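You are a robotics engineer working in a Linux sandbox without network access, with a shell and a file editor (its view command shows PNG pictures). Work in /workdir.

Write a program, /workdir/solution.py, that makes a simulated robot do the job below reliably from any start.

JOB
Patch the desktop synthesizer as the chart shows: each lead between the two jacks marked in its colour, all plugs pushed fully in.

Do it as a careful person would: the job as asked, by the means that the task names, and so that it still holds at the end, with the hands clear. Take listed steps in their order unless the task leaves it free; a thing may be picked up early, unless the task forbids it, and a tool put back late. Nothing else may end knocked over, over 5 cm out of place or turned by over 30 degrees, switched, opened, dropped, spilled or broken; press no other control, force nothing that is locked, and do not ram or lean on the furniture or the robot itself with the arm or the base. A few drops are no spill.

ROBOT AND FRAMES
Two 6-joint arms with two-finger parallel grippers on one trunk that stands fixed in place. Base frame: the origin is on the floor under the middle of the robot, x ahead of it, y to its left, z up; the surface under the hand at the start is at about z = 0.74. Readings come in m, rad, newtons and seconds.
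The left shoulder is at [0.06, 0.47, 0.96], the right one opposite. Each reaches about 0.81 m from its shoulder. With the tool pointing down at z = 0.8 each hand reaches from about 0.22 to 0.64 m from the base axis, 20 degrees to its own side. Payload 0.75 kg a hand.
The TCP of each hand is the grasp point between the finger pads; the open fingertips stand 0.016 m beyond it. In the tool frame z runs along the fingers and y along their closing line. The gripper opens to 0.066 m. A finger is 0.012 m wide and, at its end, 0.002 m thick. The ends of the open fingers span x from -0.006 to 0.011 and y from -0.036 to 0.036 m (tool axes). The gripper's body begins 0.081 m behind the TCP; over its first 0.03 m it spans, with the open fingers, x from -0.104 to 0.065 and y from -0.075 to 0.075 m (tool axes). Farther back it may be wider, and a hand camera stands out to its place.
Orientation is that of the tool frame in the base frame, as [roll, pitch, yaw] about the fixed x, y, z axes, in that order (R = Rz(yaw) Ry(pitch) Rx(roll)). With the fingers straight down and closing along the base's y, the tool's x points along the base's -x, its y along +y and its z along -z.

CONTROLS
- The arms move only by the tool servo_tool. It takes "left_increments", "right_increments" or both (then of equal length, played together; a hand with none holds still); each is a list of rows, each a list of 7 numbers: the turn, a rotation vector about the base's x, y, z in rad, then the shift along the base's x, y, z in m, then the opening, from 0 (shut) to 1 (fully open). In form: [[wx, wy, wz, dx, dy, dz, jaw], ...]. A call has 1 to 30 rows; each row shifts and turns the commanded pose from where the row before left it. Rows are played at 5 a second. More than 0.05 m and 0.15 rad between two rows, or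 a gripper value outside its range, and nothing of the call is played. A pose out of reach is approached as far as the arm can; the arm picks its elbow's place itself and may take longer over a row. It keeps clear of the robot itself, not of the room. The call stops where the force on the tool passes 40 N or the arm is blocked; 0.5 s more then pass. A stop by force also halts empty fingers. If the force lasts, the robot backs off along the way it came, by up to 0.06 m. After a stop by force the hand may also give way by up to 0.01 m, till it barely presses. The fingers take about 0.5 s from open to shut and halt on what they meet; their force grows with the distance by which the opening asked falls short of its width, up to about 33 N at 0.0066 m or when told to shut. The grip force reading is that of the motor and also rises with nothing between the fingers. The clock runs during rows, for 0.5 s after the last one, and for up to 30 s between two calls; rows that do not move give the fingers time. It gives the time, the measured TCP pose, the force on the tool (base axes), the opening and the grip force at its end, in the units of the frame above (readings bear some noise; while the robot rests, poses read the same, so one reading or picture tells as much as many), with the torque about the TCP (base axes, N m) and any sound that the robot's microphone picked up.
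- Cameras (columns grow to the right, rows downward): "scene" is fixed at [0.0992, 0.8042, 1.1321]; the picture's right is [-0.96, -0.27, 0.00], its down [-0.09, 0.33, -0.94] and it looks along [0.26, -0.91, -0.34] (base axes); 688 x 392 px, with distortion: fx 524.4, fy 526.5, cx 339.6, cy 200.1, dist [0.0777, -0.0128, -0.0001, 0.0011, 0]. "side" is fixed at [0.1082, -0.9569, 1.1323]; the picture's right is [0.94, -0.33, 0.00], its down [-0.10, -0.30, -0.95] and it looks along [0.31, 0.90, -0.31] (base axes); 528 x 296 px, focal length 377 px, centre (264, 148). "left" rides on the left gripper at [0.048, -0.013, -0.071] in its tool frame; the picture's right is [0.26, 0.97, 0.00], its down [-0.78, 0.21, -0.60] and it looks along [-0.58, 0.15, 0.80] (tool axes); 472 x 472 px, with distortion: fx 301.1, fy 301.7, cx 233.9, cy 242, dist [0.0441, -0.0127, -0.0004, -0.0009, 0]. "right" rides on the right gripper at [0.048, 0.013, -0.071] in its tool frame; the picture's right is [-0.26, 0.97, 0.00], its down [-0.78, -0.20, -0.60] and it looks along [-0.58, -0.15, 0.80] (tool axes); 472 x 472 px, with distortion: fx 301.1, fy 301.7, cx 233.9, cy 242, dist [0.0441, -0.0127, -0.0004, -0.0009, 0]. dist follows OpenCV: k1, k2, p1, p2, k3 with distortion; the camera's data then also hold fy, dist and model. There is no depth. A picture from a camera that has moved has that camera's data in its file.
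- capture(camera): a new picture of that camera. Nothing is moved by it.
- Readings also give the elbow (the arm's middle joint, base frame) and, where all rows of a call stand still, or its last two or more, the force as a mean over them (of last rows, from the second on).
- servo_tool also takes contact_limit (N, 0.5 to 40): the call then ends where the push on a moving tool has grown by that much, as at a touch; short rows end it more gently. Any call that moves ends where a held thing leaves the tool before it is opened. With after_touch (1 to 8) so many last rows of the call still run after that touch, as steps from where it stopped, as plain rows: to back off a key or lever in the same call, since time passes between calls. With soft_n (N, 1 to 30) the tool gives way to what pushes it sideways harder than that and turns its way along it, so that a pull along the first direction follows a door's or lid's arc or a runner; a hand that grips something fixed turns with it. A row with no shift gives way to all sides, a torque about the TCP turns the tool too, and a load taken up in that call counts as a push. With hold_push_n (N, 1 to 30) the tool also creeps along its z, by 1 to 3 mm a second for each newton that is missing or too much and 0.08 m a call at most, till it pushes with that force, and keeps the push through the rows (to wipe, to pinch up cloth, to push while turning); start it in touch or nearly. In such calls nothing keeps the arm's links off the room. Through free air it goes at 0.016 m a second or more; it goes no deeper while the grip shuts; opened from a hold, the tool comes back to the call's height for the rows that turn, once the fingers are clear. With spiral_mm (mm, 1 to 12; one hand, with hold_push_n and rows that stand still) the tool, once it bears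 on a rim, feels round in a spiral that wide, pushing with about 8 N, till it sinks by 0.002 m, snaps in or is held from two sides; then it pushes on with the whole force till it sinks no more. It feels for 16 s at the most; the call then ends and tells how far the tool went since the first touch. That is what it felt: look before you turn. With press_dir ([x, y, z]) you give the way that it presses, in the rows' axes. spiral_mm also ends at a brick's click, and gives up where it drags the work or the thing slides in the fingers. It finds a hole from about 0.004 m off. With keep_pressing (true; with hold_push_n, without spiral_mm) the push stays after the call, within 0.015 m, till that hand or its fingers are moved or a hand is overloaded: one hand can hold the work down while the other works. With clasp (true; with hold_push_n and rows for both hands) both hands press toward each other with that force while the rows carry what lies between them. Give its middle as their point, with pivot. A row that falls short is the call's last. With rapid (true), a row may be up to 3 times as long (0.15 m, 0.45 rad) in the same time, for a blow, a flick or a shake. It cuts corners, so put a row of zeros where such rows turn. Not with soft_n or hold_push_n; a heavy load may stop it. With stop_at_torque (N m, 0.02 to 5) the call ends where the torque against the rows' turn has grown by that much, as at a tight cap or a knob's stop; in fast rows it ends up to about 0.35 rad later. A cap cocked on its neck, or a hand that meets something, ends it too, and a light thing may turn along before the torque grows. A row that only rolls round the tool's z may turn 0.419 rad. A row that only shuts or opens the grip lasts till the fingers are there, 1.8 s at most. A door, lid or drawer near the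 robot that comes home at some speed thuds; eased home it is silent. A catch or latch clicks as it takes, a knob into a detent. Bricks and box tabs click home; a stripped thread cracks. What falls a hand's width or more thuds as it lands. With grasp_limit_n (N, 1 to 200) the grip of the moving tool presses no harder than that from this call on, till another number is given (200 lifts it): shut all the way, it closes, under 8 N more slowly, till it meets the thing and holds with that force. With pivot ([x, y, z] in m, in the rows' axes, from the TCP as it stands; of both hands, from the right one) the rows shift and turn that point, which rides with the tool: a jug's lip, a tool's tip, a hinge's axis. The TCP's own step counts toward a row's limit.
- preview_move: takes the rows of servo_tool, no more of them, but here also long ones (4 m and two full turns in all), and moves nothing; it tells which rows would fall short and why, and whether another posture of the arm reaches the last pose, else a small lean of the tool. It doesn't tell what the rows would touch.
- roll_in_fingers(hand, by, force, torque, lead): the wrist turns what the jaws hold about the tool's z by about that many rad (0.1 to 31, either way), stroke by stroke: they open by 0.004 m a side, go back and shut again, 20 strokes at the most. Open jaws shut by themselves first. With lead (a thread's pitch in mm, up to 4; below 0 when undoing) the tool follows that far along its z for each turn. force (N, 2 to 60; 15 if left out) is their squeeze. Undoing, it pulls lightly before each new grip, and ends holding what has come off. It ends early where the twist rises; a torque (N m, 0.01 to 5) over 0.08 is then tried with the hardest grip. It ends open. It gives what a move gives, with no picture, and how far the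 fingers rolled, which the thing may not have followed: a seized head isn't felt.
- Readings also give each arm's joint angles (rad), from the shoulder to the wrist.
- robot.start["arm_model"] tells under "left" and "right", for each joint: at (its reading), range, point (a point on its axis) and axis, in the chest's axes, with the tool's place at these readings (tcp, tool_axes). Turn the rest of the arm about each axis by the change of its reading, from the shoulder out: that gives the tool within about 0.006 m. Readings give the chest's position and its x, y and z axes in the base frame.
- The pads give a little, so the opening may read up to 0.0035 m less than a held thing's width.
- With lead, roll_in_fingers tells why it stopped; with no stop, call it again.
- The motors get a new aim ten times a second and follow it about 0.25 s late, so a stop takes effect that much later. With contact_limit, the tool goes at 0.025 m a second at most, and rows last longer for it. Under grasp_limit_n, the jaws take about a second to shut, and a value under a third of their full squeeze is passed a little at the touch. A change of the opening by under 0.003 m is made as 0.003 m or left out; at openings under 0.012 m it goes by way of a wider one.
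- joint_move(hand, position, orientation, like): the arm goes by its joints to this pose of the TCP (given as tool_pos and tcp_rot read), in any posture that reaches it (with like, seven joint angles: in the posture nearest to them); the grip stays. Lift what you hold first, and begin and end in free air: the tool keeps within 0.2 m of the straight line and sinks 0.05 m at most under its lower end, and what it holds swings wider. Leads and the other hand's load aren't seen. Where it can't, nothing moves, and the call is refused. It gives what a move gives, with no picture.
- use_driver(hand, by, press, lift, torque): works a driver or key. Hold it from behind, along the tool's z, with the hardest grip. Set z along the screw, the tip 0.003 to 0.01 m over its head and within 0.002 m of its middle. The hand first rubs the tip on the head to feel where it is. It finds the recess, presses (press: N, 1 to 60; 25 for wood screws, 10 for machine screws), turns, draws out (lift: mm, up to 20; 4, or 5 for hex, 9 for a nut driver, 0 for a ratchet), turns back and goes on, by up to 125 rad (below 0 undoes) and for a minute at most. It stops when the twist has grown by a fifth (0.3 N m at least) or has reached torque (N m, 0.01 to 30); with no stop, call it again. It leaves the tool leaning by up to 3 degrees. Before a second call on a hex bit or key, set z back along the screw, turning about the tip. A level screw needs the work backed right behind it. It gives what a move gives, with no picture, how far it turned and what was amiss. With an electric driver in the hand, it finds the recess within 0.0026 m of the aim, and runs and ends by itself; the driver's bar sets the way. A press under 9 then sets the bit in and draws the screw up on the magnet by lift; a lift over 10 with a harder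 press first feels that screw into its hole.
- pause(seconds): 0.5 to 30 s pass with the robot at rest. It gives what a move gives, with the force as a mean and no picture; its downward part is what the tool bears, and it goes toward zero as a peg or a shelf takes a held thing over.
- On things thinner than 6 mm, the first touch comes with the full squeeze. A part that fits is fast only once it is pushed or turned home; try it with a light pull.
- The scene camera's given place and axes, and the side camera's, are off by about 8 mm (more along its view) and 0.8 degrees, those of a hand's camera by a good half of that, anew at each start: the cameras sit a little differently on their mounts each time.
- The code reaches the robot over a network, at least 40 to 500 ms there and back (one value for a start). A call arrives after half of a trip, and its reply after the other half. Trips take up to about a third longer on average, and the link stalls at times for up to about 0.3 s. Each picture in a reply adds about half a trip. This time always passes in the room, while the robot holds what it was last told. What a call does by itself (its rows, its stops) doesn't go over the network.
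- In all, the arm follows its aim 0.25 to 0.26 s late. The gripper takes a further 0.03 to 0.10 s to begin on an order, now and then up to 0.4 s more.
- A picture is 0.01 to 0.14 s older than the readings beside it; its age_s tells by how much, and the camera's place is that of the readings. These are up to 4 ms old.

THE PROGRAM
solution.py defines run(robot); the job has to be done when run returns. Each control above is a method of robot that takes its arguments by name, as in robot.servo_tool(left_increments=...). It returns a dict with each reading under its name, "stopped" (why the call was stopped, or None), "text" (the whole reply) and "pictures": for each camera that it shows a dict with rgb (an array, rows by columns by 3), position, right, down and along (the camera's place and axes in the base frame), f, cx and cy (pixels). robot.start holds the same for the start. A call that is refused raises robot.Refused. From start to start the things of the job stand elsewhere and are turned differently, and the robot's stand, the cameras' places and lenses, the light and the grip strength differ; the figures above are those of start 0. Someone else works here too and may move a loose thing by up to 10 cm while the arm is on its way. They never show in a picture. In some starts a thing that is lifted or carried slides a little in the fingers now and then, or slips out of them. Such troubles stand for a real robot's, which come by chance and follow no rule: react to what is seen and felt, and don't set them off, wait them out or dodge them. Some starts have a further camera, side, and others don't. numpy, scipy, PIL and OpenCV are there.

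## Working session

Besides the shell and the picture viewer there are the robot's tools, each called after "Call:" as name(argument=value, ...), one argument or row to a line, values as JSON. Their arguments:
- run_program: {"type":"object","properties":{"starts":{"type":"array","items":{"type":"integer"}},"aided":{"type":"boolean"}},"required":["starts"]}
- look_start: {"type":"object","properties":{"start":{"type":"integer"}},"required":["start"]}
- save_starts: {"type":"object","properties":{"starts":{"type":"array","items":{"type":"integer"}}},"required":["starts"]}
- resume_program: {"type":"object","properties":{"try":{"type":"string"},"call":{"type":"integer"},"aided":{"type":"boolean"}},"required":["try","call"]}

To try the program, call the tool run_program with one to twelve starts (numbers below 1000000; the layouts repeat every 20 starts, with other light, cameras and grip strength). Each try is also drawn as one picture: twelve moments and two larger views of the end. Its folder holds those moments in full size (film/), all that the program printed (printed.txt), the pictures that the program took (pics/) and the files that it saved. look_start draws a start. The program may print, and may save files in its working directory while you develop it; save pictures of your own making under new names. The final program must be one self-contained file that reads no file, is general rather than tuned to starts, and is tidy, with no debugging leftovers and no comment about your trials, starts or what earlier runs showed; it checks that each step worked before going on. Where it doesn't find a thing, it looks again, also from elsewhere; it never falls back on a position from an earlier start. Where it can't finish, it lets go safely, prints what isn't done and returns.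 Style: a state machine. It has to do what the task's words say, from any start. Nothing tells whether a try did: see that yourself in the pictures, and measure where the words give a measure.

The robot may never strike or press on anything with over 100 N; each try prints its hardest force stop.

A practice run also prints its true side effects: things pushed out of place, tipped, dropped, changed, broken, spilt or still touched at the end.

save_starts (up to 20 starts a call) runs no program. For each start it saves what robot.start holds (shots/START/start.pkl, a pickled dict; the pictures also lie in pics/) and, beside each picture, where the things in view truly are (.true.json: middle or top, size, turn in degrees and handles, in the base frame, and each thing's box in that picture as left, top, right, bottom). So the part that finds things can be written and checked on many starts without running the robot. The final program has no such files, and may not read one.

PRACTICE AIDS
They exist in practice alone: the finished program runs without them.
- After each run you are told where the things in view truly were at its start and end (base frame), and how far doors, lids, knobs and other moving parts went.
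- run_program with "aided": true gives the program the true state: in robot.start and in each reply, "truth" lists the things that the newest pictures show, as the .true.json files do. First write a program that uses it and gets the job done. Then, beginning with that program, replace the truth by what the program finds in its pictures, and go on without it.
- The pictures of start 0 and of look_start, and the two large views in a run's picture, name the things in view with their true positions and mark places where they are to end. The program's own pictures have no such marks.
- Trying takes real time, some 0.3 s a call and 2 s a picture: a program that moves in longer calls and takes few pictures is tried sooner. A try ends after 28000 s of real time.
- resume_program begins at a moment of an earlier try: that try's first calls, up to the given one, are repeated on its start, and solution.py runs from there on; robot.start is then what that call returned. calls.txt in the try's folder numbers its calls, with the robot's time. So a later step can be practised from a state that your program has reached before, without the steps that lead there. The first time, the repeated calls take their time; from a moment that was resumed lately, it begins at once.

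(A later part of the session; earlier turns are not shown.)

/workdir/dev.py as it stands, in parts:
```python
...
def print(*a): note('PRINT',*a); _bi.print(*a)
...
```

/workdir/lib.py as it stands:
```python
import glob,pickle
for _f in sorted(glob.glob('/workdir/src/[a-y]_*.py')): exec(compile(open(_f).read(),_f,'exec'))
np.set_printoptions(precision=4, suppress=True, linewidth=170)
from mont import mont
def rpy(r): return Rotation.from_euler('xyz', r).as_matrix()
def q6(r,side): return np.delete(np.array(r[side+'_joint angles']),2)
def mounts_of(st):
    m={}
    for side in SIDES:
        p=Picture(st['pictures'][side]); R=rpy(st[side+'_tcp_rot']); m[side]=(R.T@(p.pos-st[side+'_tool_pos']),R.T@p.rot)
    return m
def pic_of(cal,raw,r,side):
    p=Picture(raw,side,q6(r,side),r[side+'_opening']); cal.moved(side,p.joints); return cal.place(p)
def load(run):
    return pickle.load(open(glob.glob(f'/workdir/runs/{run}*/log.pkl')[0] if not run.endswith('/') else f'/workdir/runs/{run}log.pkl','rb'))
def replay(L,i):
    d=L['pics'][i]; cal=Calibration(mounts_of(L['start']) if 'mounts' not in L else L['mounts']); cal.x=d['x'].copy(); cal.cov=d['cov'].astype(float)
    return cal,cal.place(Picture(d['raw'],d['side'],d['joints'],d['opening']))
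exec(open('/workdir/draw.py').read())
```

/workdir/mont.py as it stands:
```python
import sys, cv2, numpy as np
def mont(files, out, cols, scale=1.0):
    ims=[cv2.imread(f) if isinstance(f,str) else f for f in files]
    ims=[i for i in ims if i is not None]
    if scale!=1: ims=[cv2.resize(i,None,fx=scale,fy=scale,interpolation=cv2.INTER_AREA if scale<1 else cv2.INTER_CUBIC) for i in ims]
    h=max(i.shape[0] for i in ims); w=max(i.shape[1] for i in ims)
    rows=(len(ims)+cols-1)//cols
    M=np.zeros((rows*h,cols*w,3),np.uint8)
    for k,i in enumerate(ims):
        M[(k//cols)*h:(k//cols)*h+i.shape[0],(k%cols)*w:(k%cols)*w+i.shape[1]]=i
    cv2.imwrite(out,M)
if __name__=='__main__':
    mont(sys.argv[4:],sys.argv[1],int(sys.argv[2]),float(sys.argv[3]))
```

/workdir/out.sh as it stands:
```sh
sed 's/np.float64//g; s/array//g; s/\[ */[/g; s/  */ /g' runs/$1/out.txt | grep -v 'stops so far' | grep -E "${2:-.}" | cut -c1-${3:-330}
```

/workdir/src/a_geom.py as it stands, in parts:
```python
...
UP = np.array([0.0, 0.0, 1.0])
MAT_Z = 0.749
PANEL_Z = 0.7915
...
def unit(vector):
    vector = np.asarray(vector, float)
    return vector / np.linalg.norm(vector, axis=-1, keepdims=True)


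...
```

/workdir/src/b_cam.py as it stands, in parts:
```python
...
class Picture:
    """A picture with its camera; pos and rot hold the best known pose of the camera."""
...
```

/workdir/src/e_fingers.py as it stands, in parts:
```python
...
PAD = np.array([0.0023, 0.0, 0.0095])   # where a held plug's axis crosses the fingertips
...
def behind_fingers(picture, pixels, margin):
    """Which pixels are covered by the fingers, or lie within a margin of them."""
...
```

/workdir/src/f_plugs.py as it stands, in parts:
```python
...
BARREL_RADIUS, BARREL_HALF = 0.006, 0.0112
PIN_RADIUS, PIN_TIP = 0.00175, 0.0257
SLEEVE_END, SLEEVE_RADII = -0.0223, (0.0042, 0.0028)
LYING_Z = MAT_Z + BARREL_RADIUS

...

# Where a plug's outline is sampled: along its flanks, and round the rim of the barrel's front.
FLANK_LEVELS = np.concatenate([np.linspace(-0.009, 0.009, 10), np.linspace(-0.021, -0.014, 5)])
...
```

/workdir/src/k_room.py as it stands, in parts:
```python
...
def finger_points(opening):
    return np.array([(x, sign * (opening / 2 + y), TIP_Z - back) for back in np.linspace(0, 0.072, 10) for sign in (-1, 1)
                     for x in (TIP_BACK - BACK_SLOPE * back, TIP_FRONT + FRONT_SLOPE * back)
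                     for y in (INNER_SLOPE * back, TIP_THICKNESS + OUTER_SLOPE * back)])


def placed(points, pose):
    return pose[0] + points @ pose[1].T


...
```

```bash
cd /workdir; cp -r src src_v1; python3 - <<'E'
s=open('src/f_plugs.py').read()
head=s[:s.index("# Where a plug's outline is sampled")]
new='''# Where a plug's outline is sampled: along the flanks of sleeve, barrel and pin, and round the barrel's rims.
FLANK_LEVELS = np.concatenate([np.linspace(-0.0215, -0.015, 5), np.linspace(-0.0095, 0.0095, 12), np.linspace(0.016, 0.023, 5)])
FLANK_RADII = np.concatenate([np.linspace(0.0028, 0.0036, 5), np.full(12, BARREL_RADIUS - 0.0001), np.full(5, PIN_RADIUS)])
RIM_ANGLES = np.concatenate([np.linspace(0.5, 1.15, 4), np.pi - np.linspace(0.5, 1.15, 4)])


def plug_outline(middles, axes, eye):
    """For each of many poses of a plug: points on its outline, and the way the outline runs there."""
    middles, axes = middles[:, None], axes[:, None]
    height = ((eye - middles) * axes).sum(axis=2, keepdims=True)
    toward = unit(eye - middles - height * axes)
    side = np.cross(axes, toward)
    points = [middles + FLANK_LEVELS[:, None] * axes + sign * FLANK_RADII[:, None] * side for sign in (1, -1)]
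    runs = [np.broadcast_to(axes, flank.shape) for flank in points]
    cos, sin = np.cos(RIM_ANGLES)[:, None], np.sin(RIM_ANGLES)[:, None]
    for level in (BARREL_HALF, -BARREL_HALF):
        bulge = toward * np.sign((level - height) * level)
        points.append(middles + level * axes + BARREL_RADIUS * (cos * side + sin * bulge))
        runs.append(cos * bulge - sin * side)
    return np.concatenate(points, axis=1), np.concatenate(runs, axis=1)


def edge_field(picture, holder=None):
    """The edges of a picture, bright or dark alike, as complex numbers with twice their direction.

    The hand's own fingers are left out, and the nearer finger of the hand that took the picture holder.
    """
    slope = cv2.Sobel(picture.smooth, -1, 1, 0, scale=1 / 8) + 1j * cv2.Sobel(picture.smooth, -1, 0, 1, scale=1 / 8)
    field = (slope * slope).sum(axis=2) / (cv2.GaussianBlur((np.abs(slope) ** 2).sum(axis=2), (0, 0), 1.5) + 1.6 ** 2)
    hidden = np.uint8(behind_fingers(picture, np.dstack(np.indices(field.shape)[::-1]), 2))
    if holder is not None:
        points = finger_points(holder.opening)
        nearer = points[points[:, 1] * ((picture.pos - holder.tool_pos) @ holder.tool_rot)[1] > 0]
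        outline = cv2.convexHull(np.int32(np.round(picture.pixels(placed(nearer, (holder.tool_pos, holder.tool_rot))))))
        cv2.polylines(cv2.fillConvexPoly(hidden, outline, 1), [outline], True, 1, 2)
    return field * (hidden == 0)


class View:
    """A picture to match plugs against, whose poses are given in some frame."""

    def __init__(self, picture, frame=(np.zeros(3), np.eye(3)), holder=None):
        self.picture, self.frame, self.edges = picture, frame, edge_field(picture, holder)

    def match(self, middles, axes):
        """About how many points of each pose's outline lie on an edge that runs their way."""
        points, runs = plug_outline(placed(middles, self.frame), axes @ self.frame[1].T, self.picture.pos)
        pixels = self.picture.pixels(points)
        along = unit(self.picture.pixels(points + 1e-4 * runs) - pixels + 1e-9)
        edges = map_coordinates(self.edges, [pixels[..., 1], pixels[..., 0]], order=1)
        return -(edges * (along[..., 0] - 1j * along[..., 1]) ** 2).real.sum(axis=1)


def climb(merit, trials, scatter):
    """The parameters of the greatest merit, sought round the best of these trials."""
    random = np.random.default_rng(0)
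    for shrink in 0.6 ** np.arange(7):
        best = trials[np.argsort(-merit(trials))[:25]]
        spread = np.cov(best.T) + np.diag((shrink * np.array(scatter)) ** 2)
        trials = np.vstack([best, random.multivariate_normal(best[0], spread, 200)])
    return trials[[merit(trials).argmax()]]


def grid_of(*ranges):
    return np.array(list(itertools.product(*ranges)), float)


def fit_held_plug(views):
    """Middle and axis, in tool axes, of the plug between the fingers; the views are in the tool's frame."""

    def poses(x):
        swing, ahead, deeper, across = x.T[..., None]
        axes = np.sin(swing) * [1, 0, 0] + np.cos(swing) * [0, 0, 1]
        return PAD + ahead * axes + deeper * np.cross([0, 1, 0], axes) + across * [0, 1, 0], axes

    def merit(x):
        unusual = ((x - [0.87, 0.005, -0.001, 0.0]) / [0.2, 0.005, 0.002, 0.0005]) ** 2
        return sum(view.match(*poses(x)) for view in views) - 0.5 * unusual.sum(axis=1)

    trials = grid_of(np.arange(0.39, 1.3, 0.06), np.arange(-0.003, 0.015, 0.0008), np.arange(-0.005, 0.0041, 0.001), [0])
    return poses(climb(merit, trials, (0.02, 0.0003, 0.0003, 0.0003)))


def fit_lying_plug(views, middle, axis):
    """Middle and axis of a free plug that the first view shows about here, pointing either way.

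    With a second view, its height and slope are found too; with one, they are kept.
    """
    sight = unit(middle - views[0].picture.pos)
    across = unit(np.cross(sight, axis))
    moves = np.array([np.cross(across, sight), across, sight / -sight[2]])

    def poses(x):
        yaw, dip = x.T[3:, :, None]
        return middle + x[:, :3] @ moves, unit(np.cos(dip) * (np.cos(yaw) * axis + np.sin(yaw) * across) + np.sin(dip) * sight)

    def merit_in(chosen):
        def merit(x):
            middles, axes = poses(x)
            aloft = np.minimum(((middles[:, 2] - LYING_Z) / 0.003) ** 2, 8) + (axes[:, 2] / 0.25) ** 2
            return sum(view.match(middles, axes) for view in chosen) - 0.5 * aloft
        return merit

    turns = np.concatenate([np.linspace(-0.12, 0.12, 5) + way for way in (0, np.pi)])
    trials = grid_of(np.arange(-0.004, 0.0041, 0.0008), np.arange(-0.0024, 0.0025, 0.0006), [0], turns, [0])
    best = climb(merit_in(views[:1]), trials, (0.0004, 0.0003, 0, 0.02, 0))
    if len(views) > 1:
        drops = middle[2] - np.arange(MAT_Z - 0.006, PANEL_Z + 0.03, 0.0015)
        trials = best + grid_of((-0.001, 0, 0.001), [0], drops, [0], np.arange(-0.9, 0.91, 0.1))
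        best = climb(merit_in(views), trials, (0.0004, 0.0003, 0.001, 0.02, 0.05))
    return poses(best)


def fit_standing_plug(views, ring):
    """Middle and axis of a plug that stands in a jack, home or not."""

    def poses(x):
        return ring + x, np.broadcast_to(-UP, x.shape)

    def merit(x):
        return sum(view.match(*poses(x)) for view in views) - 0.5 * ((x[:, :2] / 0.0005) ** 2).sum(axis=1)

    aside = (-0.0006, 0, 0.0006)
    return poses(climb(merit, grid_of(aside, aside, np.arange(BARREL_HALF - 0.001, PIN_TIP, 0.0005)), (0.0002,) * 3))
'''
head=head.replace("SLEEVE_END, SLEEVE_RADII = -0.0223, (0.0042, 0.0028)\n","")
open('src/f_plugs.py','w').write(head+new)
E
cat > t47.py <<'E'
from lib import *
import time
def unpack(p):
    P=Picture(p[0]); P.__dict__.update(p[1]); return P
res={}; hist=[]; key=None
for run,grasp,c,i,T,a,b in pickle.load(open('v/pairs.pkl','rb')):
    A,B=unpack(a),unpack(b); fr=(A.tool_pos,A.tool_rot); t=time.time(); V=[View(A,fr),View(B,fr,A)]
    if key!=(run,grasp): hist=[]; key=(run,grasp)
    m,a=fit_held_plug(V); s=[v.match(m,a)[0] for v in V]; t=time.time()-t
    hist=hist[-6:]+V; m2,a2=fit_held_plug(hist); s2=[v.match(m2,a2)[0] for v in V]
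    f=lambda a:np.degrees(np.arccos(-(A.tool_rot@a[0])[2]))-T['tilt'] if T else np.nan
    res.setdefault((run,grasp,c),[]).append((*s,sum(s)-sum(s2),f(a),f(a2),np.degrees(np.arctan2(a2[0,0],a2[0,2])),(m2[0]-PAD)@a2[0]*1000,(m2[0]-PAD)@np.cross([0,1,0],a2[0])*1000))
print(t); pickle.dump(res,open('v/res.pkl','wb'))
for k,v in res.items():
    v=np.array(v); print(k,len(v),'A',v[:,0].min().round(),'B',v[:,1].min().round(),v[:,1].mean().round(),'loss',v[:,2].max().round(),'err',np.abs(v[:,3]).max().round(1),np.abs(v[1:,4]).max(initial=0).round(1),'pose',v[min(2,len(v)-1),5:].round(1))
v=np.concatenate(list(res.values()))
for lo in (0,12,17,22,27,35): m=(v[:,1]>=lo)&(v[:,1]<{0:12,27:35,35:99}.get(lo,lo+5)); print(lo,m.sum(),np.nanpercentile(np.abs(v[m,3]),[50,90]).round(1),np.nanpercentile(np.abs(v[m,4]),[50,90]).round(1))
E
python3 t47.py 2>&1 | sed 's/np.float64//; s/  */ /g'
```

```text
0.3037528991699219
('t2', 1, 'red') 10 A 40.0 B 38.0 40.0 loss 8.0 err 2.2 0.9 pose [50.1 6.4 -2.2]
('t2', 2, 'red') 4 A 44.0 B 37.0 39.0 loss 1.0 err 0.3 0.5 pose [41.3 7.4 -0.6]
('t2', 3, 'blue') 8 A 37.0 B 24.0 29.0 loss 7.0 err nan nan pose [49.8 5.2 -2.4]
('t2', 4, 'blue') 4 A 25.0 B 23.0 26.0 loss 2.0 err nan nan pose [32.5 6.3 3.5]
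('t2', 5, 'green') 3 A 36.0 B 39.0 43.0 loss 2.0 err 0.7 0.3 pose [49.2 5.1 -1.9]
('t2', 6, 'green') 7 A 31.0 B 21.0 30.0 loss 3.0 err 0.7 0.6 pose [51.3 4.8 -2.4]
('t2', 7, 'white') 1 A 45.0 B 56.0 56.0 loss 0.0 err 0.5 0.0 pose [47.8 3.6 -2.6]
('t2', 8, 'white') 3 A 46.0 B 61.0 63.0 loss 1.0 err 0.4 0.3 pose [48.2 3.7 -2. ]
('t2', 9, 'yellow') 24 A 36.0 B 16.0 22.0 loss 10.0 err 4.7 4.6 pose [57.6 -1.9 -3.2]
('t2', 10, 'yellow') 6 A 41.0 B 17.0 20.0 loss 8.0 err 3.6 4.4 pose [48.1 1.7 -1.7]
('t2', 11, 'yellow') 15 A 39.0 B 26.0 37.0 loss 4.0 err 1.1 1.1 pose [44.2 1.2 -0.3]
('t2', 12, 'white') 12 A 26.0 B 10.0 44.0 loss 11.0 err 3.6 1.2 pose [59.2 3.8 -2.1]
('t2', 13, 'white') 4 A 40.0 B 50.0 54.0 loss 2.0 err 0.9 0.9 pose [45.8 4.4 -1.4]
('t11', 1, 'red') 6 A 39.0 B 36.0 38.0 loss 3.0 err 0.8 0.5 pose [52.5 5.8 -2.5]
('t11', 2, 'red') 6 A 39.0 B 39.0 45.0 loss 2.0 err 1.6 1.3 pose [43. 6. 0.1]
('t11', 3, 'yellow') 5 A 40.0 B 29.0 31.0 loss 10.0 err 1.4 0.8 pose [51. 5.9 -2.4]
('t11', 4, 'yellow') 3 A 36.0 B 39.0 44.0 loss 2.0 err 0.7 0.5 pose [49.1 5.4 -3.8]
('t11', 5, 'blue') 7 A 37.0 B 6.0 23.0 loss 5.0 err nan nan pose [50.5 3.1 -2.2]
('t11', 6, 'green') 4 A 45.0 B 33.0 39.0 loss 2.0 err 2.4 0.3 pose [50.9 5.7 -2.2]
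('t11', 7, 'green') 3 A 42.0 B 11.0 25.0 loss 2.0 err 0.8 0.4 pose [48.9 4.8 -2.7]
('t11', 8, 'blue') 6 A 36.0 B 21.0 24.0 loss 4.0 err nan nan pose [37.7 5.8 0.6]
('t11', 9, 'white') 7 A 37.0 B 7.0 29.0 loss 9.0 err 2.2 1.1 pose [51.4 5.7 -2.4]
('t11', 10, 'white') 10 A 28.0 B 10.0 24.0 loss 12.0 err 4.9 4.4 pose [57.5 1.9 0.1]
('t11', 11, 'white') 6 A 40.0 B 19.0 32.0 loss 4.0 err 1.5 0.7 pose [62.1 0.4 0.4]
('t11', 12, 'white') 5 A 22.0 B 14.0 21.0 loss 5.0 err 17.4 1.1 pose [49.4 3.7 -3.2]
0 5 [1.2 2.8] [0.4 3.2]
12 6 [0.5 0.9] [0.5 1.4]
17 28 [1.1 3.6] [0.9 2.8]
22 20 [0.7 4.8] [0.4 4. ]
27 39 [0.9 2.6] [0.5 3.2]
35 71 [0.4 1. ] [0.4 0.8]
```

```bash
cd /workdir; ls; wc -l src/*.py dev.py; cat mk.sh; cat src/a_geom.py src/b_cam.py
```

```text
D.npy
base.py
cal.pkl
dev.py
draw.py
exp.py
exp_obs.py
g.py
kin.py
lib.py
mk.sh
mont.py
out.sh
pair.py
pics
recal.py
runs
shots
show.py
solution.py
src
src_v1
start0
t1.py
t10.py
t11.py
t12.py
t13.py
t14.py
t15.py
t16.py
t17.py
t18.py
t19.py
t2.py
t20.py
t21.py
t22.py
t23.py
t24.py
t25.py
t26.py
t27.py
t28.py
t29.py
t3.py
t30.py
t31.py
t32.py
t33.py
t34.py
t35.py
t36.py
t37.py
t38.py
t39.py
t4.py
t40.py
t41.py
t42.py
t43.py
t44.py
t45.py
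t46.py
t47.py
t5.py
t6.py
t7.py
t8.py
t9.py
v
zoom.py
  151 src/a_geom.py
   90 src/b_cam.py
  132 src/c_calib.py
  128 src/d_panel.py
   68 src/e_fingers.py
  191 src/f_plugs.py
   55 src/g_chart.py
   72 src/k_room.py
  207 src/m_hand.py
  172 src/n_plan.py
  338 src/p_job.py
  113 dev.py
 1717 total
cat src/[a-y]_*.py dev.py exp.py > solution.py
"""Patch the desktop synthesizer as its chart shows."""

import itertools
from collections import Counter, namedtuple

import cv2
import numpy as np
from scipy.linalg import block_diag
from scipy.ndimage import map_coordinates
from scipy.spatial.transform import Rotation

# --------------------------------------------------------------------------
# Shapes of the things (metres)
# --------------------------------------------------------------------------

SIDES = ("left", "right")
OTHER = {"left": "right", "right": "left"}
INWARD = {"left": -1.0, "right": 1.0}   # the way along y from a shoulder to the middle
UP = np.array([0.0, 0.0, 1.0])

MAT_Z = 0.749
PANEL_Z = 0.7915
# Jacks and knobs as (column, row): columns count from the left, rows from the back.
JACKS = [(column, row) for column in range(6) for row in (1, 2)] + [(3, 0)]
KNOBS = [(column, 0) for column in range(6) if column != 3]
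COLUMN_PITCH, ROW_PITCH = 0.052, 0.042
RING_RADIUS = 0.0064
HOLE_RADIUS = 0.002


def grid_place(spot):
    """Place of a jack or knob in the panel's frame (x to the back, y to the left)."""
    column, row = spot
    return np.array([(1 - row) * ROW_PITCH, (2.5 - column) * COLUMN_PITCH, 0.0])


# --------------------------------------------------------------------------
# Geometry and kinematics
# --------------------------------------------------------------------------

def rot_x(angle):
    c, s = np.cos(angle), np.sin(angle)
    return np.array([[1, 0, 0], [0, c, -s], [0, s, c]])


def rot_y(angle):
    c, s = np.cos(angle), np.sin(angle)
    return np.array([[c, 0, s], [0, 1, 0], [-s, 0, c]])


def rot_z(angle):
    c, s = np.cos(angle), np.sin(angle)
    return np.array([[c, -s, 0], [s, c, 0], [0, 0, 1]])


def turn(vector):
    return Rotation.from_rotvec(vector).as_matrix()


def turn_between(start, end):
    """Rotation vector, in the base's axes, that takes one orientation to another."""
    return Rotation.from_matrix(end @ start.T).as_rotvec()


def unit(vector):
    vector = np.asarray(vector, float)
    return vector / np.linalg.norm(vector, axis=-1, keepdims=True)


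def wrap(angle):
    return (angle + np.pi) % (2 * np.pi) - np.pi


def heading(azimuth):
    return np.array([np.cos(azimuth), np.sin(azimuth), 0.0])


def leaning(azimuth, lean):
    """Tool axes with the fingers leaning from straight down toward an azimuth."""
    return rot_z(azimuth) @ rot_y(-lean) @ np.diag([-1.0, 1.0, -1.0])


UPPER_ARM = np.array([0.05955, 0.0, 0.3])
FOREARM = 0.3
HAND = 0.1997
WRIST_TO_TOOL = np.array([[0.0, 0.0, 1.0], [0.0, 1.0, 0.0], [-1.0, 0.0, 0.0]])


def shoulder(side):
    return np.array([0.06, -0.47 * INWARD[side], 0.96])


def links(side, q):
    """Origin and axes of each of the six links."""
    sign = INWARD[side]
    base = rot_z(sign * q[0])
    upper = base @ rot_y(q[1])
    fore = upper @ rot_y(q[2] - np.pi / 2)
    roll = fore @ rot_x(sign * q[3])
    pitch = roll @ rot_y(q[4])
    hand = pitch @ rot_x(sign * q[5])
    start = shoulder(side)
    elbow = start + upper @ UPPER_ARM
    wrist = elbow + FOREARM * fore[:, 0]
    return [start, start, elbow, wrist, wrist, wrist], [base, upper, fore, roll, pitch, hand]


def forward(side, q):
    origins, axes = links(side, q)
    return origins[5] + HAND * axes[5][:, 0], axes[5] @ WRIST_TO_TOOL


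def inverse(side, pos, rot):
    """Joint angles (elbow up, wrist bent forward) for a tool pose, or None out of reach."""
    sign = INWARD[side]
    wrist = pos - HAND * rot[:, 2] - shoulder(side)
    azimuth, out = np.arctan2(wrist[1], wrist[0]), np.hypot(wrist[0], wrist[1])
    span, upper = np.linalg.norm(wrist), np.linalg.norm(UPPER_ARM)
    cosine = (upper ** 2 + span ** 2 - FOREARM ** 2) / (2 * upper * span)
    if abs(cosine) > 1:
        return None
    rise = np.arctan2(wrist[2], out) + np.arccos(cosine)
    slope = np.arctan2(wrist[2] - upper * np.sin(rise), out - upper * np.cos(rise))
    lean = np.arctan2(UPPER_ARM[2], UPPER_ARM[0]) - rise
    m = (rot_z(azimuth) @ rot_y(-slope)).T @ rot @ WRIST_TO_TOOL.T
    return np.array([sign * azimuth, lean, np.pi / 2 - slope - lean,
                     sign * np.arctan2(m[1, 0], -m[2, 0]), np.arccos(np.clip(m[0, 0], -1, 1)),
                     sign * np.arctan2(m[0, 1], m[0, 2])])


def hinges(side, q):
    """A point on each joint's axis, and the axis."""
    origins, axes = links(side, q)
    sign = INWARD[side]
    return np.array(origins), np.array([sign * axes[0][:, 2], axes[1][:, 1], axes[2][:, 1],
                                        sign * axes[3][:, 0], axes[4][:, 1], sign * axes[5][:, 0]])


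def downward_torques(side, q, point):
    """The torque about each joint of one newton that acts downward at a point."""
    origins, axes = hinges(side, q)
    return -np.cross(axes, point - origins)[:, 2]


def gravity_torques(side, q):
    """Rough load on each joint in N m; the joints flex in proportion to it."""
    origins, axes = links(side, q)
    masses = [(1, 0.80, (0.02, 0, 0.226)), (2, 1.11, (0.148, 0, 0)),
              (4, 0.41, (0.047, 0, 0.011)), (5, 0.59, (0.113, 0, 0.024))]
    return sum(9.81 * mass * downward_torques(side, q, origins[link] + axes[link] @ centre) * (np.arange(6) <= link)
               for link, mass, centre in masses)

# --------------------------------------------------------------------------
# Pictures
# --------------------------------------------------------------------------

class Picture:
    """A picture with its camera; pos and rot hold the best known pose of the camera."""

    def __init__(self, raw, side=None, joints=None, opening=None):
        self.side, self.joints, self.opening = side, joints, opening
        self.rgb = np.asarray(raw["rgb"], np.float32)
        self.grey = self.rgb.mean(axis=2)
        self.smooth = cv2.GaussianBlur(self.rgb, (0, 0), 0.7)
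        self.focal = np.array([raw["f"], raw.get("fy", raw["f"])])
        self.centre = np.array([raw["cx"], raw["cy"]])
        self.dist = np.array(raw.get("dist", np.zeros(5)), float)
        left, _, right = np.linalg.svd(np.column_stack([raw["right"], raw["down"], raw["along"]]))
        self.read_pos, self.read_rot = np.array(raw["position"], float), left @ right
        self.pos, self.rot = self.read_pos, self.read_rot

    def pixels(self, points, pose=None):
        """Where points appear; those behind the camera land far outside the picture."""
        pos, rot = pose or (self.pos, self.rot)
        local = (np.asarray(points, float) - pos) @ rot
        depth = np.maximum(local[..., 2], 1e-4)
        x, y = local[..., 0] / depth, local[..., 1] / depth
        k1, k2, p1, p2, k3 = self.dist
        r2 = np.minimum(x * x + y * y, 2.0)
        radial = 1 + r2 * (k1 + r2 * (k2 + r2 * k3))
        bent = np.stack([x * radial + 2 * p1 * x * y + p2 * (r2 + 2 * x * x),
                         y * radial + 2 * p2 * x * y + p1 * (r2 + 2 * y * y)], axis=-1)
        return np.where(local[..., 2:] > 1e-3, bent * self.focal + self.centre, -1e4)

    def rays(self, pixels):
        matrix = np.array([[self.focal[0], 0, self.centre[0]], [0, self.focal[1], self.centre[1]], [0, 0, 1]])
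        flat = cv2.undistortPoints(np.array(pixels, float).reshape(-1, 1, 2), matrix, self.dist)[:, 0]
        return unit(np.column_stack([flat, np.ones(len(flat))])) @ self.rot.T

    def on_level(self, pixels, z):
        rays = self.rays(pixels)
        return self.pos + rays * ((z - self.pos[2]) / rays[:, 2:])

    def inside(self, pixels, margin=2):
        limit = np.array(self.grey.shape[::-1]) - 1 - margin
        return np.all((pixels >= margin) & (pixels <= limit), axis=-1)

    def sample(self, image, pixels):
        where = [pixels[..., 1], pixels[..., 0]]
        if image.ndim == 2:
            return map_coordinates(image, where, order=1, mode="nearest")
        return np.stack([map_coordinates(image[..., k], where, order=1, mode="nearest") for k in range(3)], axis=-1)

    def flattened(self, image, points):
        """The image seen at a grid of points, and which of them lie within the picture."""
        pixels = self.pixels(points).astype(np.float32)
        return cv2.remap(image, pixels, None, cv2.INTER_LINEAR, borderMode=cv2.BORDER_REPLICATE), self.inside(pixels)


def plane_grid(centre, half_x, half_y, step, axes=np.eye(3)):
    """Points of a plane; the first index runs along its x, the second along its y."""
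    xs = np.arange(-round(half_x / step), round(half_x / step) + 1) * step
    ys = np.arange(-round(half_y / step), round(half_y / step) + 1) * step
    return centre + xs[:, None, None] * axes[:, 0] + ys[None, :, None] * axes[:, 1]


def peak_offset(before, at, after):
    """Offset of a parabola's top from the middle one of three samples."""
    return np.clip(0.5 * (before - after) / np.minimum(before - 2 * at + after, -1e-9), -0.5, 0.5)


def strongest(profiles):
    """Fractional index and height of each row's largest value."""
    rows = np.arange(len(profiles))
    best = np.clip(profiles.argmax(axis=1), 1, profiles.shape[1] - 2)
    height = profiles[rows, best]
    return best + peak_offset(profiles[rows, best - 1], height, profiles[rows, best + 1]), height


def robust_fit(residuals, prior, covariance, start=None, rounds=6):
    """Most likely parameters and their covariance; residuals come in units of their noise."""
    x = np.array(prior if start is None else start, float)
    information = np.linalg.inv(covariance)
    for _ in range(rounds):
        r = residuals(x)
        slopes = np.column_stack([(residuals(x + 1e-6 * e) - r) / 1e-6 for e in np.eye(len(x))])
        weights = 1 / (1 + (r / 2.5) ** 2)
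        total = information + slopes.T @ (weights[:, None] * slopes)
        x = x - np.linalg.solve(total, slopes.T @ (weights * r) + information @ (x - prior))
    return x, np.linalg.inv(total)
```

```bash
cd /workdir; cat src/c_calib.py src/d_panel.py
```

```text
# --------------------------------------------------------------------------
# Calibration: where the panel is, and where hands and cameras truly are
# --------------------------------------------------------------------------

class Calibration:
    """A Kalman filter over the panel's place and each arm's errors.

    An arm has joint offsets, flex under gravity, a camera that sits a little
    off its mount, and play, which is forgotten as the joints move.
    """

    OFFSET = np.radians([1.0, 0.7, 0.9, 2.5, 2.0, 3.0])
    FLEX = np.radians([0.01, 0.06, 0.12, 0.3, 0.3, 0.01])
    MOUNT = np.array([0.003] * 3 + [0.006] * 3)
    PLAY = np.radians([0.06, 0.06, 0.08, 0.15, 0.15, 0.15])

    def __init__(self, mounts):
        self.mounts = mounts
        arm_spread = np.concatenate([self.OFFSET, self.FLEX, self.MOUNT, self.PLAY])
        self.x = np.concatenate([[0.43, 0.0, PANEL_Z, 0.0], np.zeros(2 * len(arm_spread))])
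        self.cov = np.diag(np.concatenate([[0.3, 0.3, 0.0003, 0.3], arm_spread, arm_spread]) ** 2)
        self.joints = {}

    @staticmethod
    def _first(side):
        return 4 + 24 * SIDES.index(side)

    def _reduction(self, side, q):
        """Matrix from the state to (panel, joint errors, camera's mount) in one posture."""
        first = self._first(side)
        matrix = np.zeros((16, len(self.x)))
        matrix[:4, :4] = np.eye(4)
        matrix[4:10, first:first + 6] = matrix[4:10, first + 18:first + 24] = np.eye(6)
        matrix[4:10, first + 6:first + 12] = np.diag(gravity_torques(side, q))
        matrix[10:, first + 12:first + 18] = np.eye(6)
        return matrix

    def moved(self, side, q):
        """Let the play of the joints that have moved become uncertain again."""
        change = np.abs(q - self.joints.get(side, q))
        keep = np.ones(len(self.x))
        play = slice(self._first(side) + 18, self._first(side) + 24)
        keep[play] = np.exp(-(change + 0.2 * change.max() + 0.003) / 0.25)
        self.x = self.x * keep
        self.cov = self.cov * np.outer(keep, keep)
        self.cov[play, play] += np.diag((1 - keep[play] ** 2) * self.PLAY ** 2)
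        self.joints[side] = q

    @staticmethod
    def _shifted(side, q, errors, pos, rot):
        read_pos, read_rot = forward(side, q)
        true_pos, true_rot = forward(side, q + errors)
        change = true_rot @ read_rot.T
        return true_pos + change @ (pos - read_pos), change @ rot

    def true_pose(self, side, q, pos, rot):
        return self._shifted(side, q, (self._reduction(side, q) @ self.x)[4:10], pos, rot)

    def read_joints(self, side, pos, rot):
        """What the joints read when the tool truly has this pose; None out of reach."""
        q = inverse(side, pos, rot)
        return None if q is None else q - (self._reduction(side, q) @ self.x)[4:10]

    def camera_in_tool(self, side, errors=None):
        if errors is None:
            errors = self.x[self._first(side) + 12:self._first(side) + 18]
        pos, rot = self.mounts[side]
        return pos + errors[:3], turn(errors[3:]) @ rot

    def _tool(self, picture, reduced):
        mount_pos, mount_rot = self.mounts[picture.side]
        rot = picture.read_rot @ mount_rot.T
        return self._shifted(picture.side, picture.joints, reduced[4:10], picture.read_pos - rot @ mount_pos, rot)

    def _camera(self, picture, reduced):
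        pos, rot = self._tool(picture, reduced)
        mount_pos, mount_rot = self.camera_in_tool(picture.side, reduced[10:])
        return pos + rot @ mount_pos, rot @ mount_rot

    def place(self, picture):
        """Give a picture the best known poses of its camera and of its hand."""
        reduced = self._reduction(picture.side, picture.joints) @ self.x
        picture.pos, picture.rot = self._camera(picture, reduced)
        picture.tool_pos, picture.tool_rot = self._tool(picture, reduced)
        picture.mount = self.camera_in_tool(picture.side)
        return picture

    def _update(self, picture, residuals, rounds=6):
        matrix = self._reduction(picture.side, picture.joints)
        prior, spread = matrix @ self.x, matrix @ self.cov @ matrix.T
        found, left = robust_fit(residuals, prior, spread, rounds=rounds)
        gain = self.cov @ matrix.T @ np.linalg.inv(spread)
        self.x = self.x + gain @ (found - prior)
        self.cov = self.cov - gain @ (spread - left) @ gain.T
        self.cov = (self.cov + self.cov.T) / 2
        self.place(picture)
        return residuals(found)

    def saw_jacks(self, picture, jacks, pixels):
        local = np.array([grid_place(jack) for jack in jacks])

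        def residuals(reduced):
            places = reduced[:3] + local @ rot_z(reduced[3]).T
            return (picture.pixels(places, self._camera(picture, reduced)) - pixels).ravel() / 0.25

        return self._update(picture, residuals, rounds=10)

    def saw_fingers(self, picture, points, pixels, normals):
        def residuals(reduced):
            seen = picture.pixels(points, self.camera_in_tool(picture.side, reduced[10:]))
            return ((seen - pixels) * normals).sum(axis=1) / 0.8

        return self._update(picture, residuals, rounds=10)

    @property
    def centre(self):
        return self.x[:3].copy()

    @property
    def yaw(self):
        return self.x[3]

    def from_panel(self, local):
        return self.x[:3] + np.asarray(local, float) @ rot_z(self.yaw).T

    def to_panel(self, points):
        return (np.asarray(points, float) - self.x[:3]) @ rot_z(self.yaw)

    def jack(self, jack):
        return self.from_panel(grid_place(jack))


# --------------------------------------------------------------------------
# Seeing the panel
# --------------------------------------------------------------------------

def ring_pattern(step):
    radius = np.linalg.norm(plane_grid(np.zeros(3), 0.009, 0.009, step), axis=2)
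    ring = np.clip((RING_RADIUS - radius) / step + 0.5, 0, 1) * np.clip((radius - HOLE_RADIUS) / step + 0.5, 0, 1)
    return cv2.GaussianBlur(ring.astype(np.float32), (0, 0), 0.0005 / step)


def find_rings(picture, centre, half_x, half_y):
    """Places at the panel's height that look like a jack: a bright ring round a dark hole."""
    step = 0.001
    points = plane_grid(centre, half_x, half_y, step)
    flat, seen = picture.flattened(picture.grey, points)
    pattern = ring_pattern(step)
    border = len(pattern) // 2
    match = np.pad(cv2.matchTemplate(flat, pattern, cv2.TM_CCOEFF_NORMED), border)
    match *= cv2.erode(seen.astype(np.uint8), np.ones((11, 11), np.uint8))
    peaks = np.argwhere((match > 0.72) & (match >= cv2.dilate(match, np.ones((9, 9), np.uint8))))
    found = []
    for i, j in peaks:
        patch = flat[i - border:i + border + 1, j - border:j + border + 1]
        bright, dark = np.median(patch[pattern > 0.8]), np.median(patch[pattern < 0.05])
        hole = flat[i - 1:i + 2, j - 1:j + 2].min()
        if bright > 1.4 * dark + 10 and hole < bright - 0.2 * (bright - dark):
            found.append(points[i, j])
    return np.reshape(found, (-1, 3))


def ring_centre(picture, guess):
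    """Pixel of a ring's centre, from a circle through its outer edge; None if it isn't clear."""
    angles = np.linspace(0, 2 * np.pi, 36, endpoint=False)
    spokes = np.column_stack([np.cos(angles), np.sin(angles), np.zeros(len(angles))])
    radii = RING_RADIUS + np.linspace(-0.002, 0.002, 17)
    centre = np.array(guess, float)
    for _ in range(3):
        pixels = picture.pixels(centre + radii[None, :, None] * spokes[:, None, :])
        profiles = picture.sample(picture.grey, pixels)
        index, drop = strongest(profiles[:, :-4] - profiles[:, 4:])
        reach = np.interp(index + 2, np.arange(len(radii)), radii)
        good = picture.inside(pixels).all(axis=1) & (drop > max(5.0, 0.3 * np.percentile(drop, 75)))
        if good.sum() < 18:
            return None
        design = np.column_stack([spokes[:, :2], np.ones(len(angles))])
        weights = good * 1.0
        for _ in range(6):
            fit = np.linalg.lstsq(np.vstack([design * weights[:, None], [0, 0, 1.5]]),
                                  np.append(reach * weights, 1.5 * RING_RADIUS), rcond=None)[0]
            miss = np.abs(design @ fit - reach)
            weights = good / (1 + (miss / 0.0003) ** 2)
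        centre[:2] += fit[:2]
    if (good & (miss < 0.0004)).sum() < 20 or abs(fit[2] - RING_RADIUS) > 0.0007:
        return None
    return picture.pixels(centre)


def match_grid(picture, rings):
    """Which ring is which jack, with no knowledge of the panel's place; None if in doubt."""
    if len(rings) < 5:
        return None
    grid = np.array([grid_place(jack)[:2] for jack in JACKS])
    flat = rings[:, :2]
    results = {}
    for a, b in itertools.permutations(range(len(flat)), 2):
        step = flat[b] - flat[a]
        if abs(np.linalg.norm(step) - COLUMN_PITCH) > 0.006 or step[1] < 0.035:
            continue
        axes = np.array([[step[1], -step[0]], step]) / COLUMN_PITCH
        for anchor in grid:
            places = flat[a] + (grid - anchor) @ axes
            for tolerance in (0.009, 0.006, 0.004):
                gaps = np.linalg.norm(places[:, None] - flat[None], axis=2)
                hit, ring = gaps.min(axis=1) < tolerance, gaps.argmin(axis=1)
                if hit.sum() < 4 or len(set(grid[hit, 0])) < 2:
                    break
                design = np.column_stack([grid, np.ones(len(grid))])
                places = design @ np.linalg.lstsq(design[hit], flat[ring[hit]], rcond=None)[0]
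            else:
                pixels = picture.pixels(np.column_stack([places, np.full(len(places), rings[0, 2])]))
                missing = ~hit & picture.inside(pixels, 10) & ~behind_fingers(picture, pixels, 8)
                pairs = tuple((JACKS[k], ring[k]) for k in np.flatnonzero(hit))
                results[tuple(np.round(places.mean(axis=0) / 0.001))] = (hit.sum() - missing.sum(), pairs)
    ranked = sorted(results.items(), key=lambda item: -item[1][0])
    if not ranked:
        return None
    place, (score, pairs) = ranked[0]
    rivals = [other for where, (other, _) in ranked if np.linalg.norm(np.subtract(where, place)) > 20]
    if score < 5 or (rivals and rivals[0] > score - 2):
        return None
    return [jack for jack, _ in pairs], rings[[ring for _, ring in pairs]]


def measure_rings(calibration, picture, jacks, places):
    """Correct the calibration with rings seen at these places; gives the jacks that fit."""
    measured = [(jack, ring_centre(picture, place)) for jack, place in zip(jacks, places)]
    measured = [(jack, pixel) for jack, pixel in measured if pixel is not None]
    if not measured:
        return []
    jacks, pixels = [jack for jack, _ in measured], np.array([pixel for _, pixel in measured])
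    misses = np.abs(calibration.saw_jacks(picture, jacks, pixels)).reshape(-1, 2).max(axis=1)
    return [jack for jack, miss in zip(jacks, misses) if miss < 5]


def locate_panel(calibration, picture):
    """Find the panel anywhere in a picture and correct the calibration with it."""
    below = picture.on_level([picture.centre - [0, 60]], PANEL_Z)[0]
    matched = match_grid(picture, find_rings(picture, below, 0.25, 0.32))
    return [] if matched is None else measure_rings(calibration, picture, *matched)


def track_panel(calibration, picture, jacks=JACKS):
    """Correct the calibration with those of the jacks that show near their expected places."""
    rings = find_rings(picture, calibration.centre, 0.08, 0.17)
    if len(rings) == 0 or len(jacks) == 0:
        return []
    expected = np.array([calibration.jack(jack) for jack in jacks])
    offsets = rings[None] - expected[:, None]
    near = offsets[np.linalg.norm(offsets, axis=2) < 0.017]
    if len(near) == 0:
        return []
    votes = (np.linalg.norm(near[:, None] - near[None], axis=2) < 0.006).sum(axis=1)
    shift = near[np.argmax(votes - 20 * np.linalg.norm(near, axis=1))]
    gaps = np.linalg.norm(offsets - shift, axis=2)
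    hits = np.flatnonzero(gaps.min(axis=1) < 0.008)
    return measure_rings(calibration, picture, [jacks[k] for k in hits], rings[gaps.argmin(axis=1)[hits]])
```

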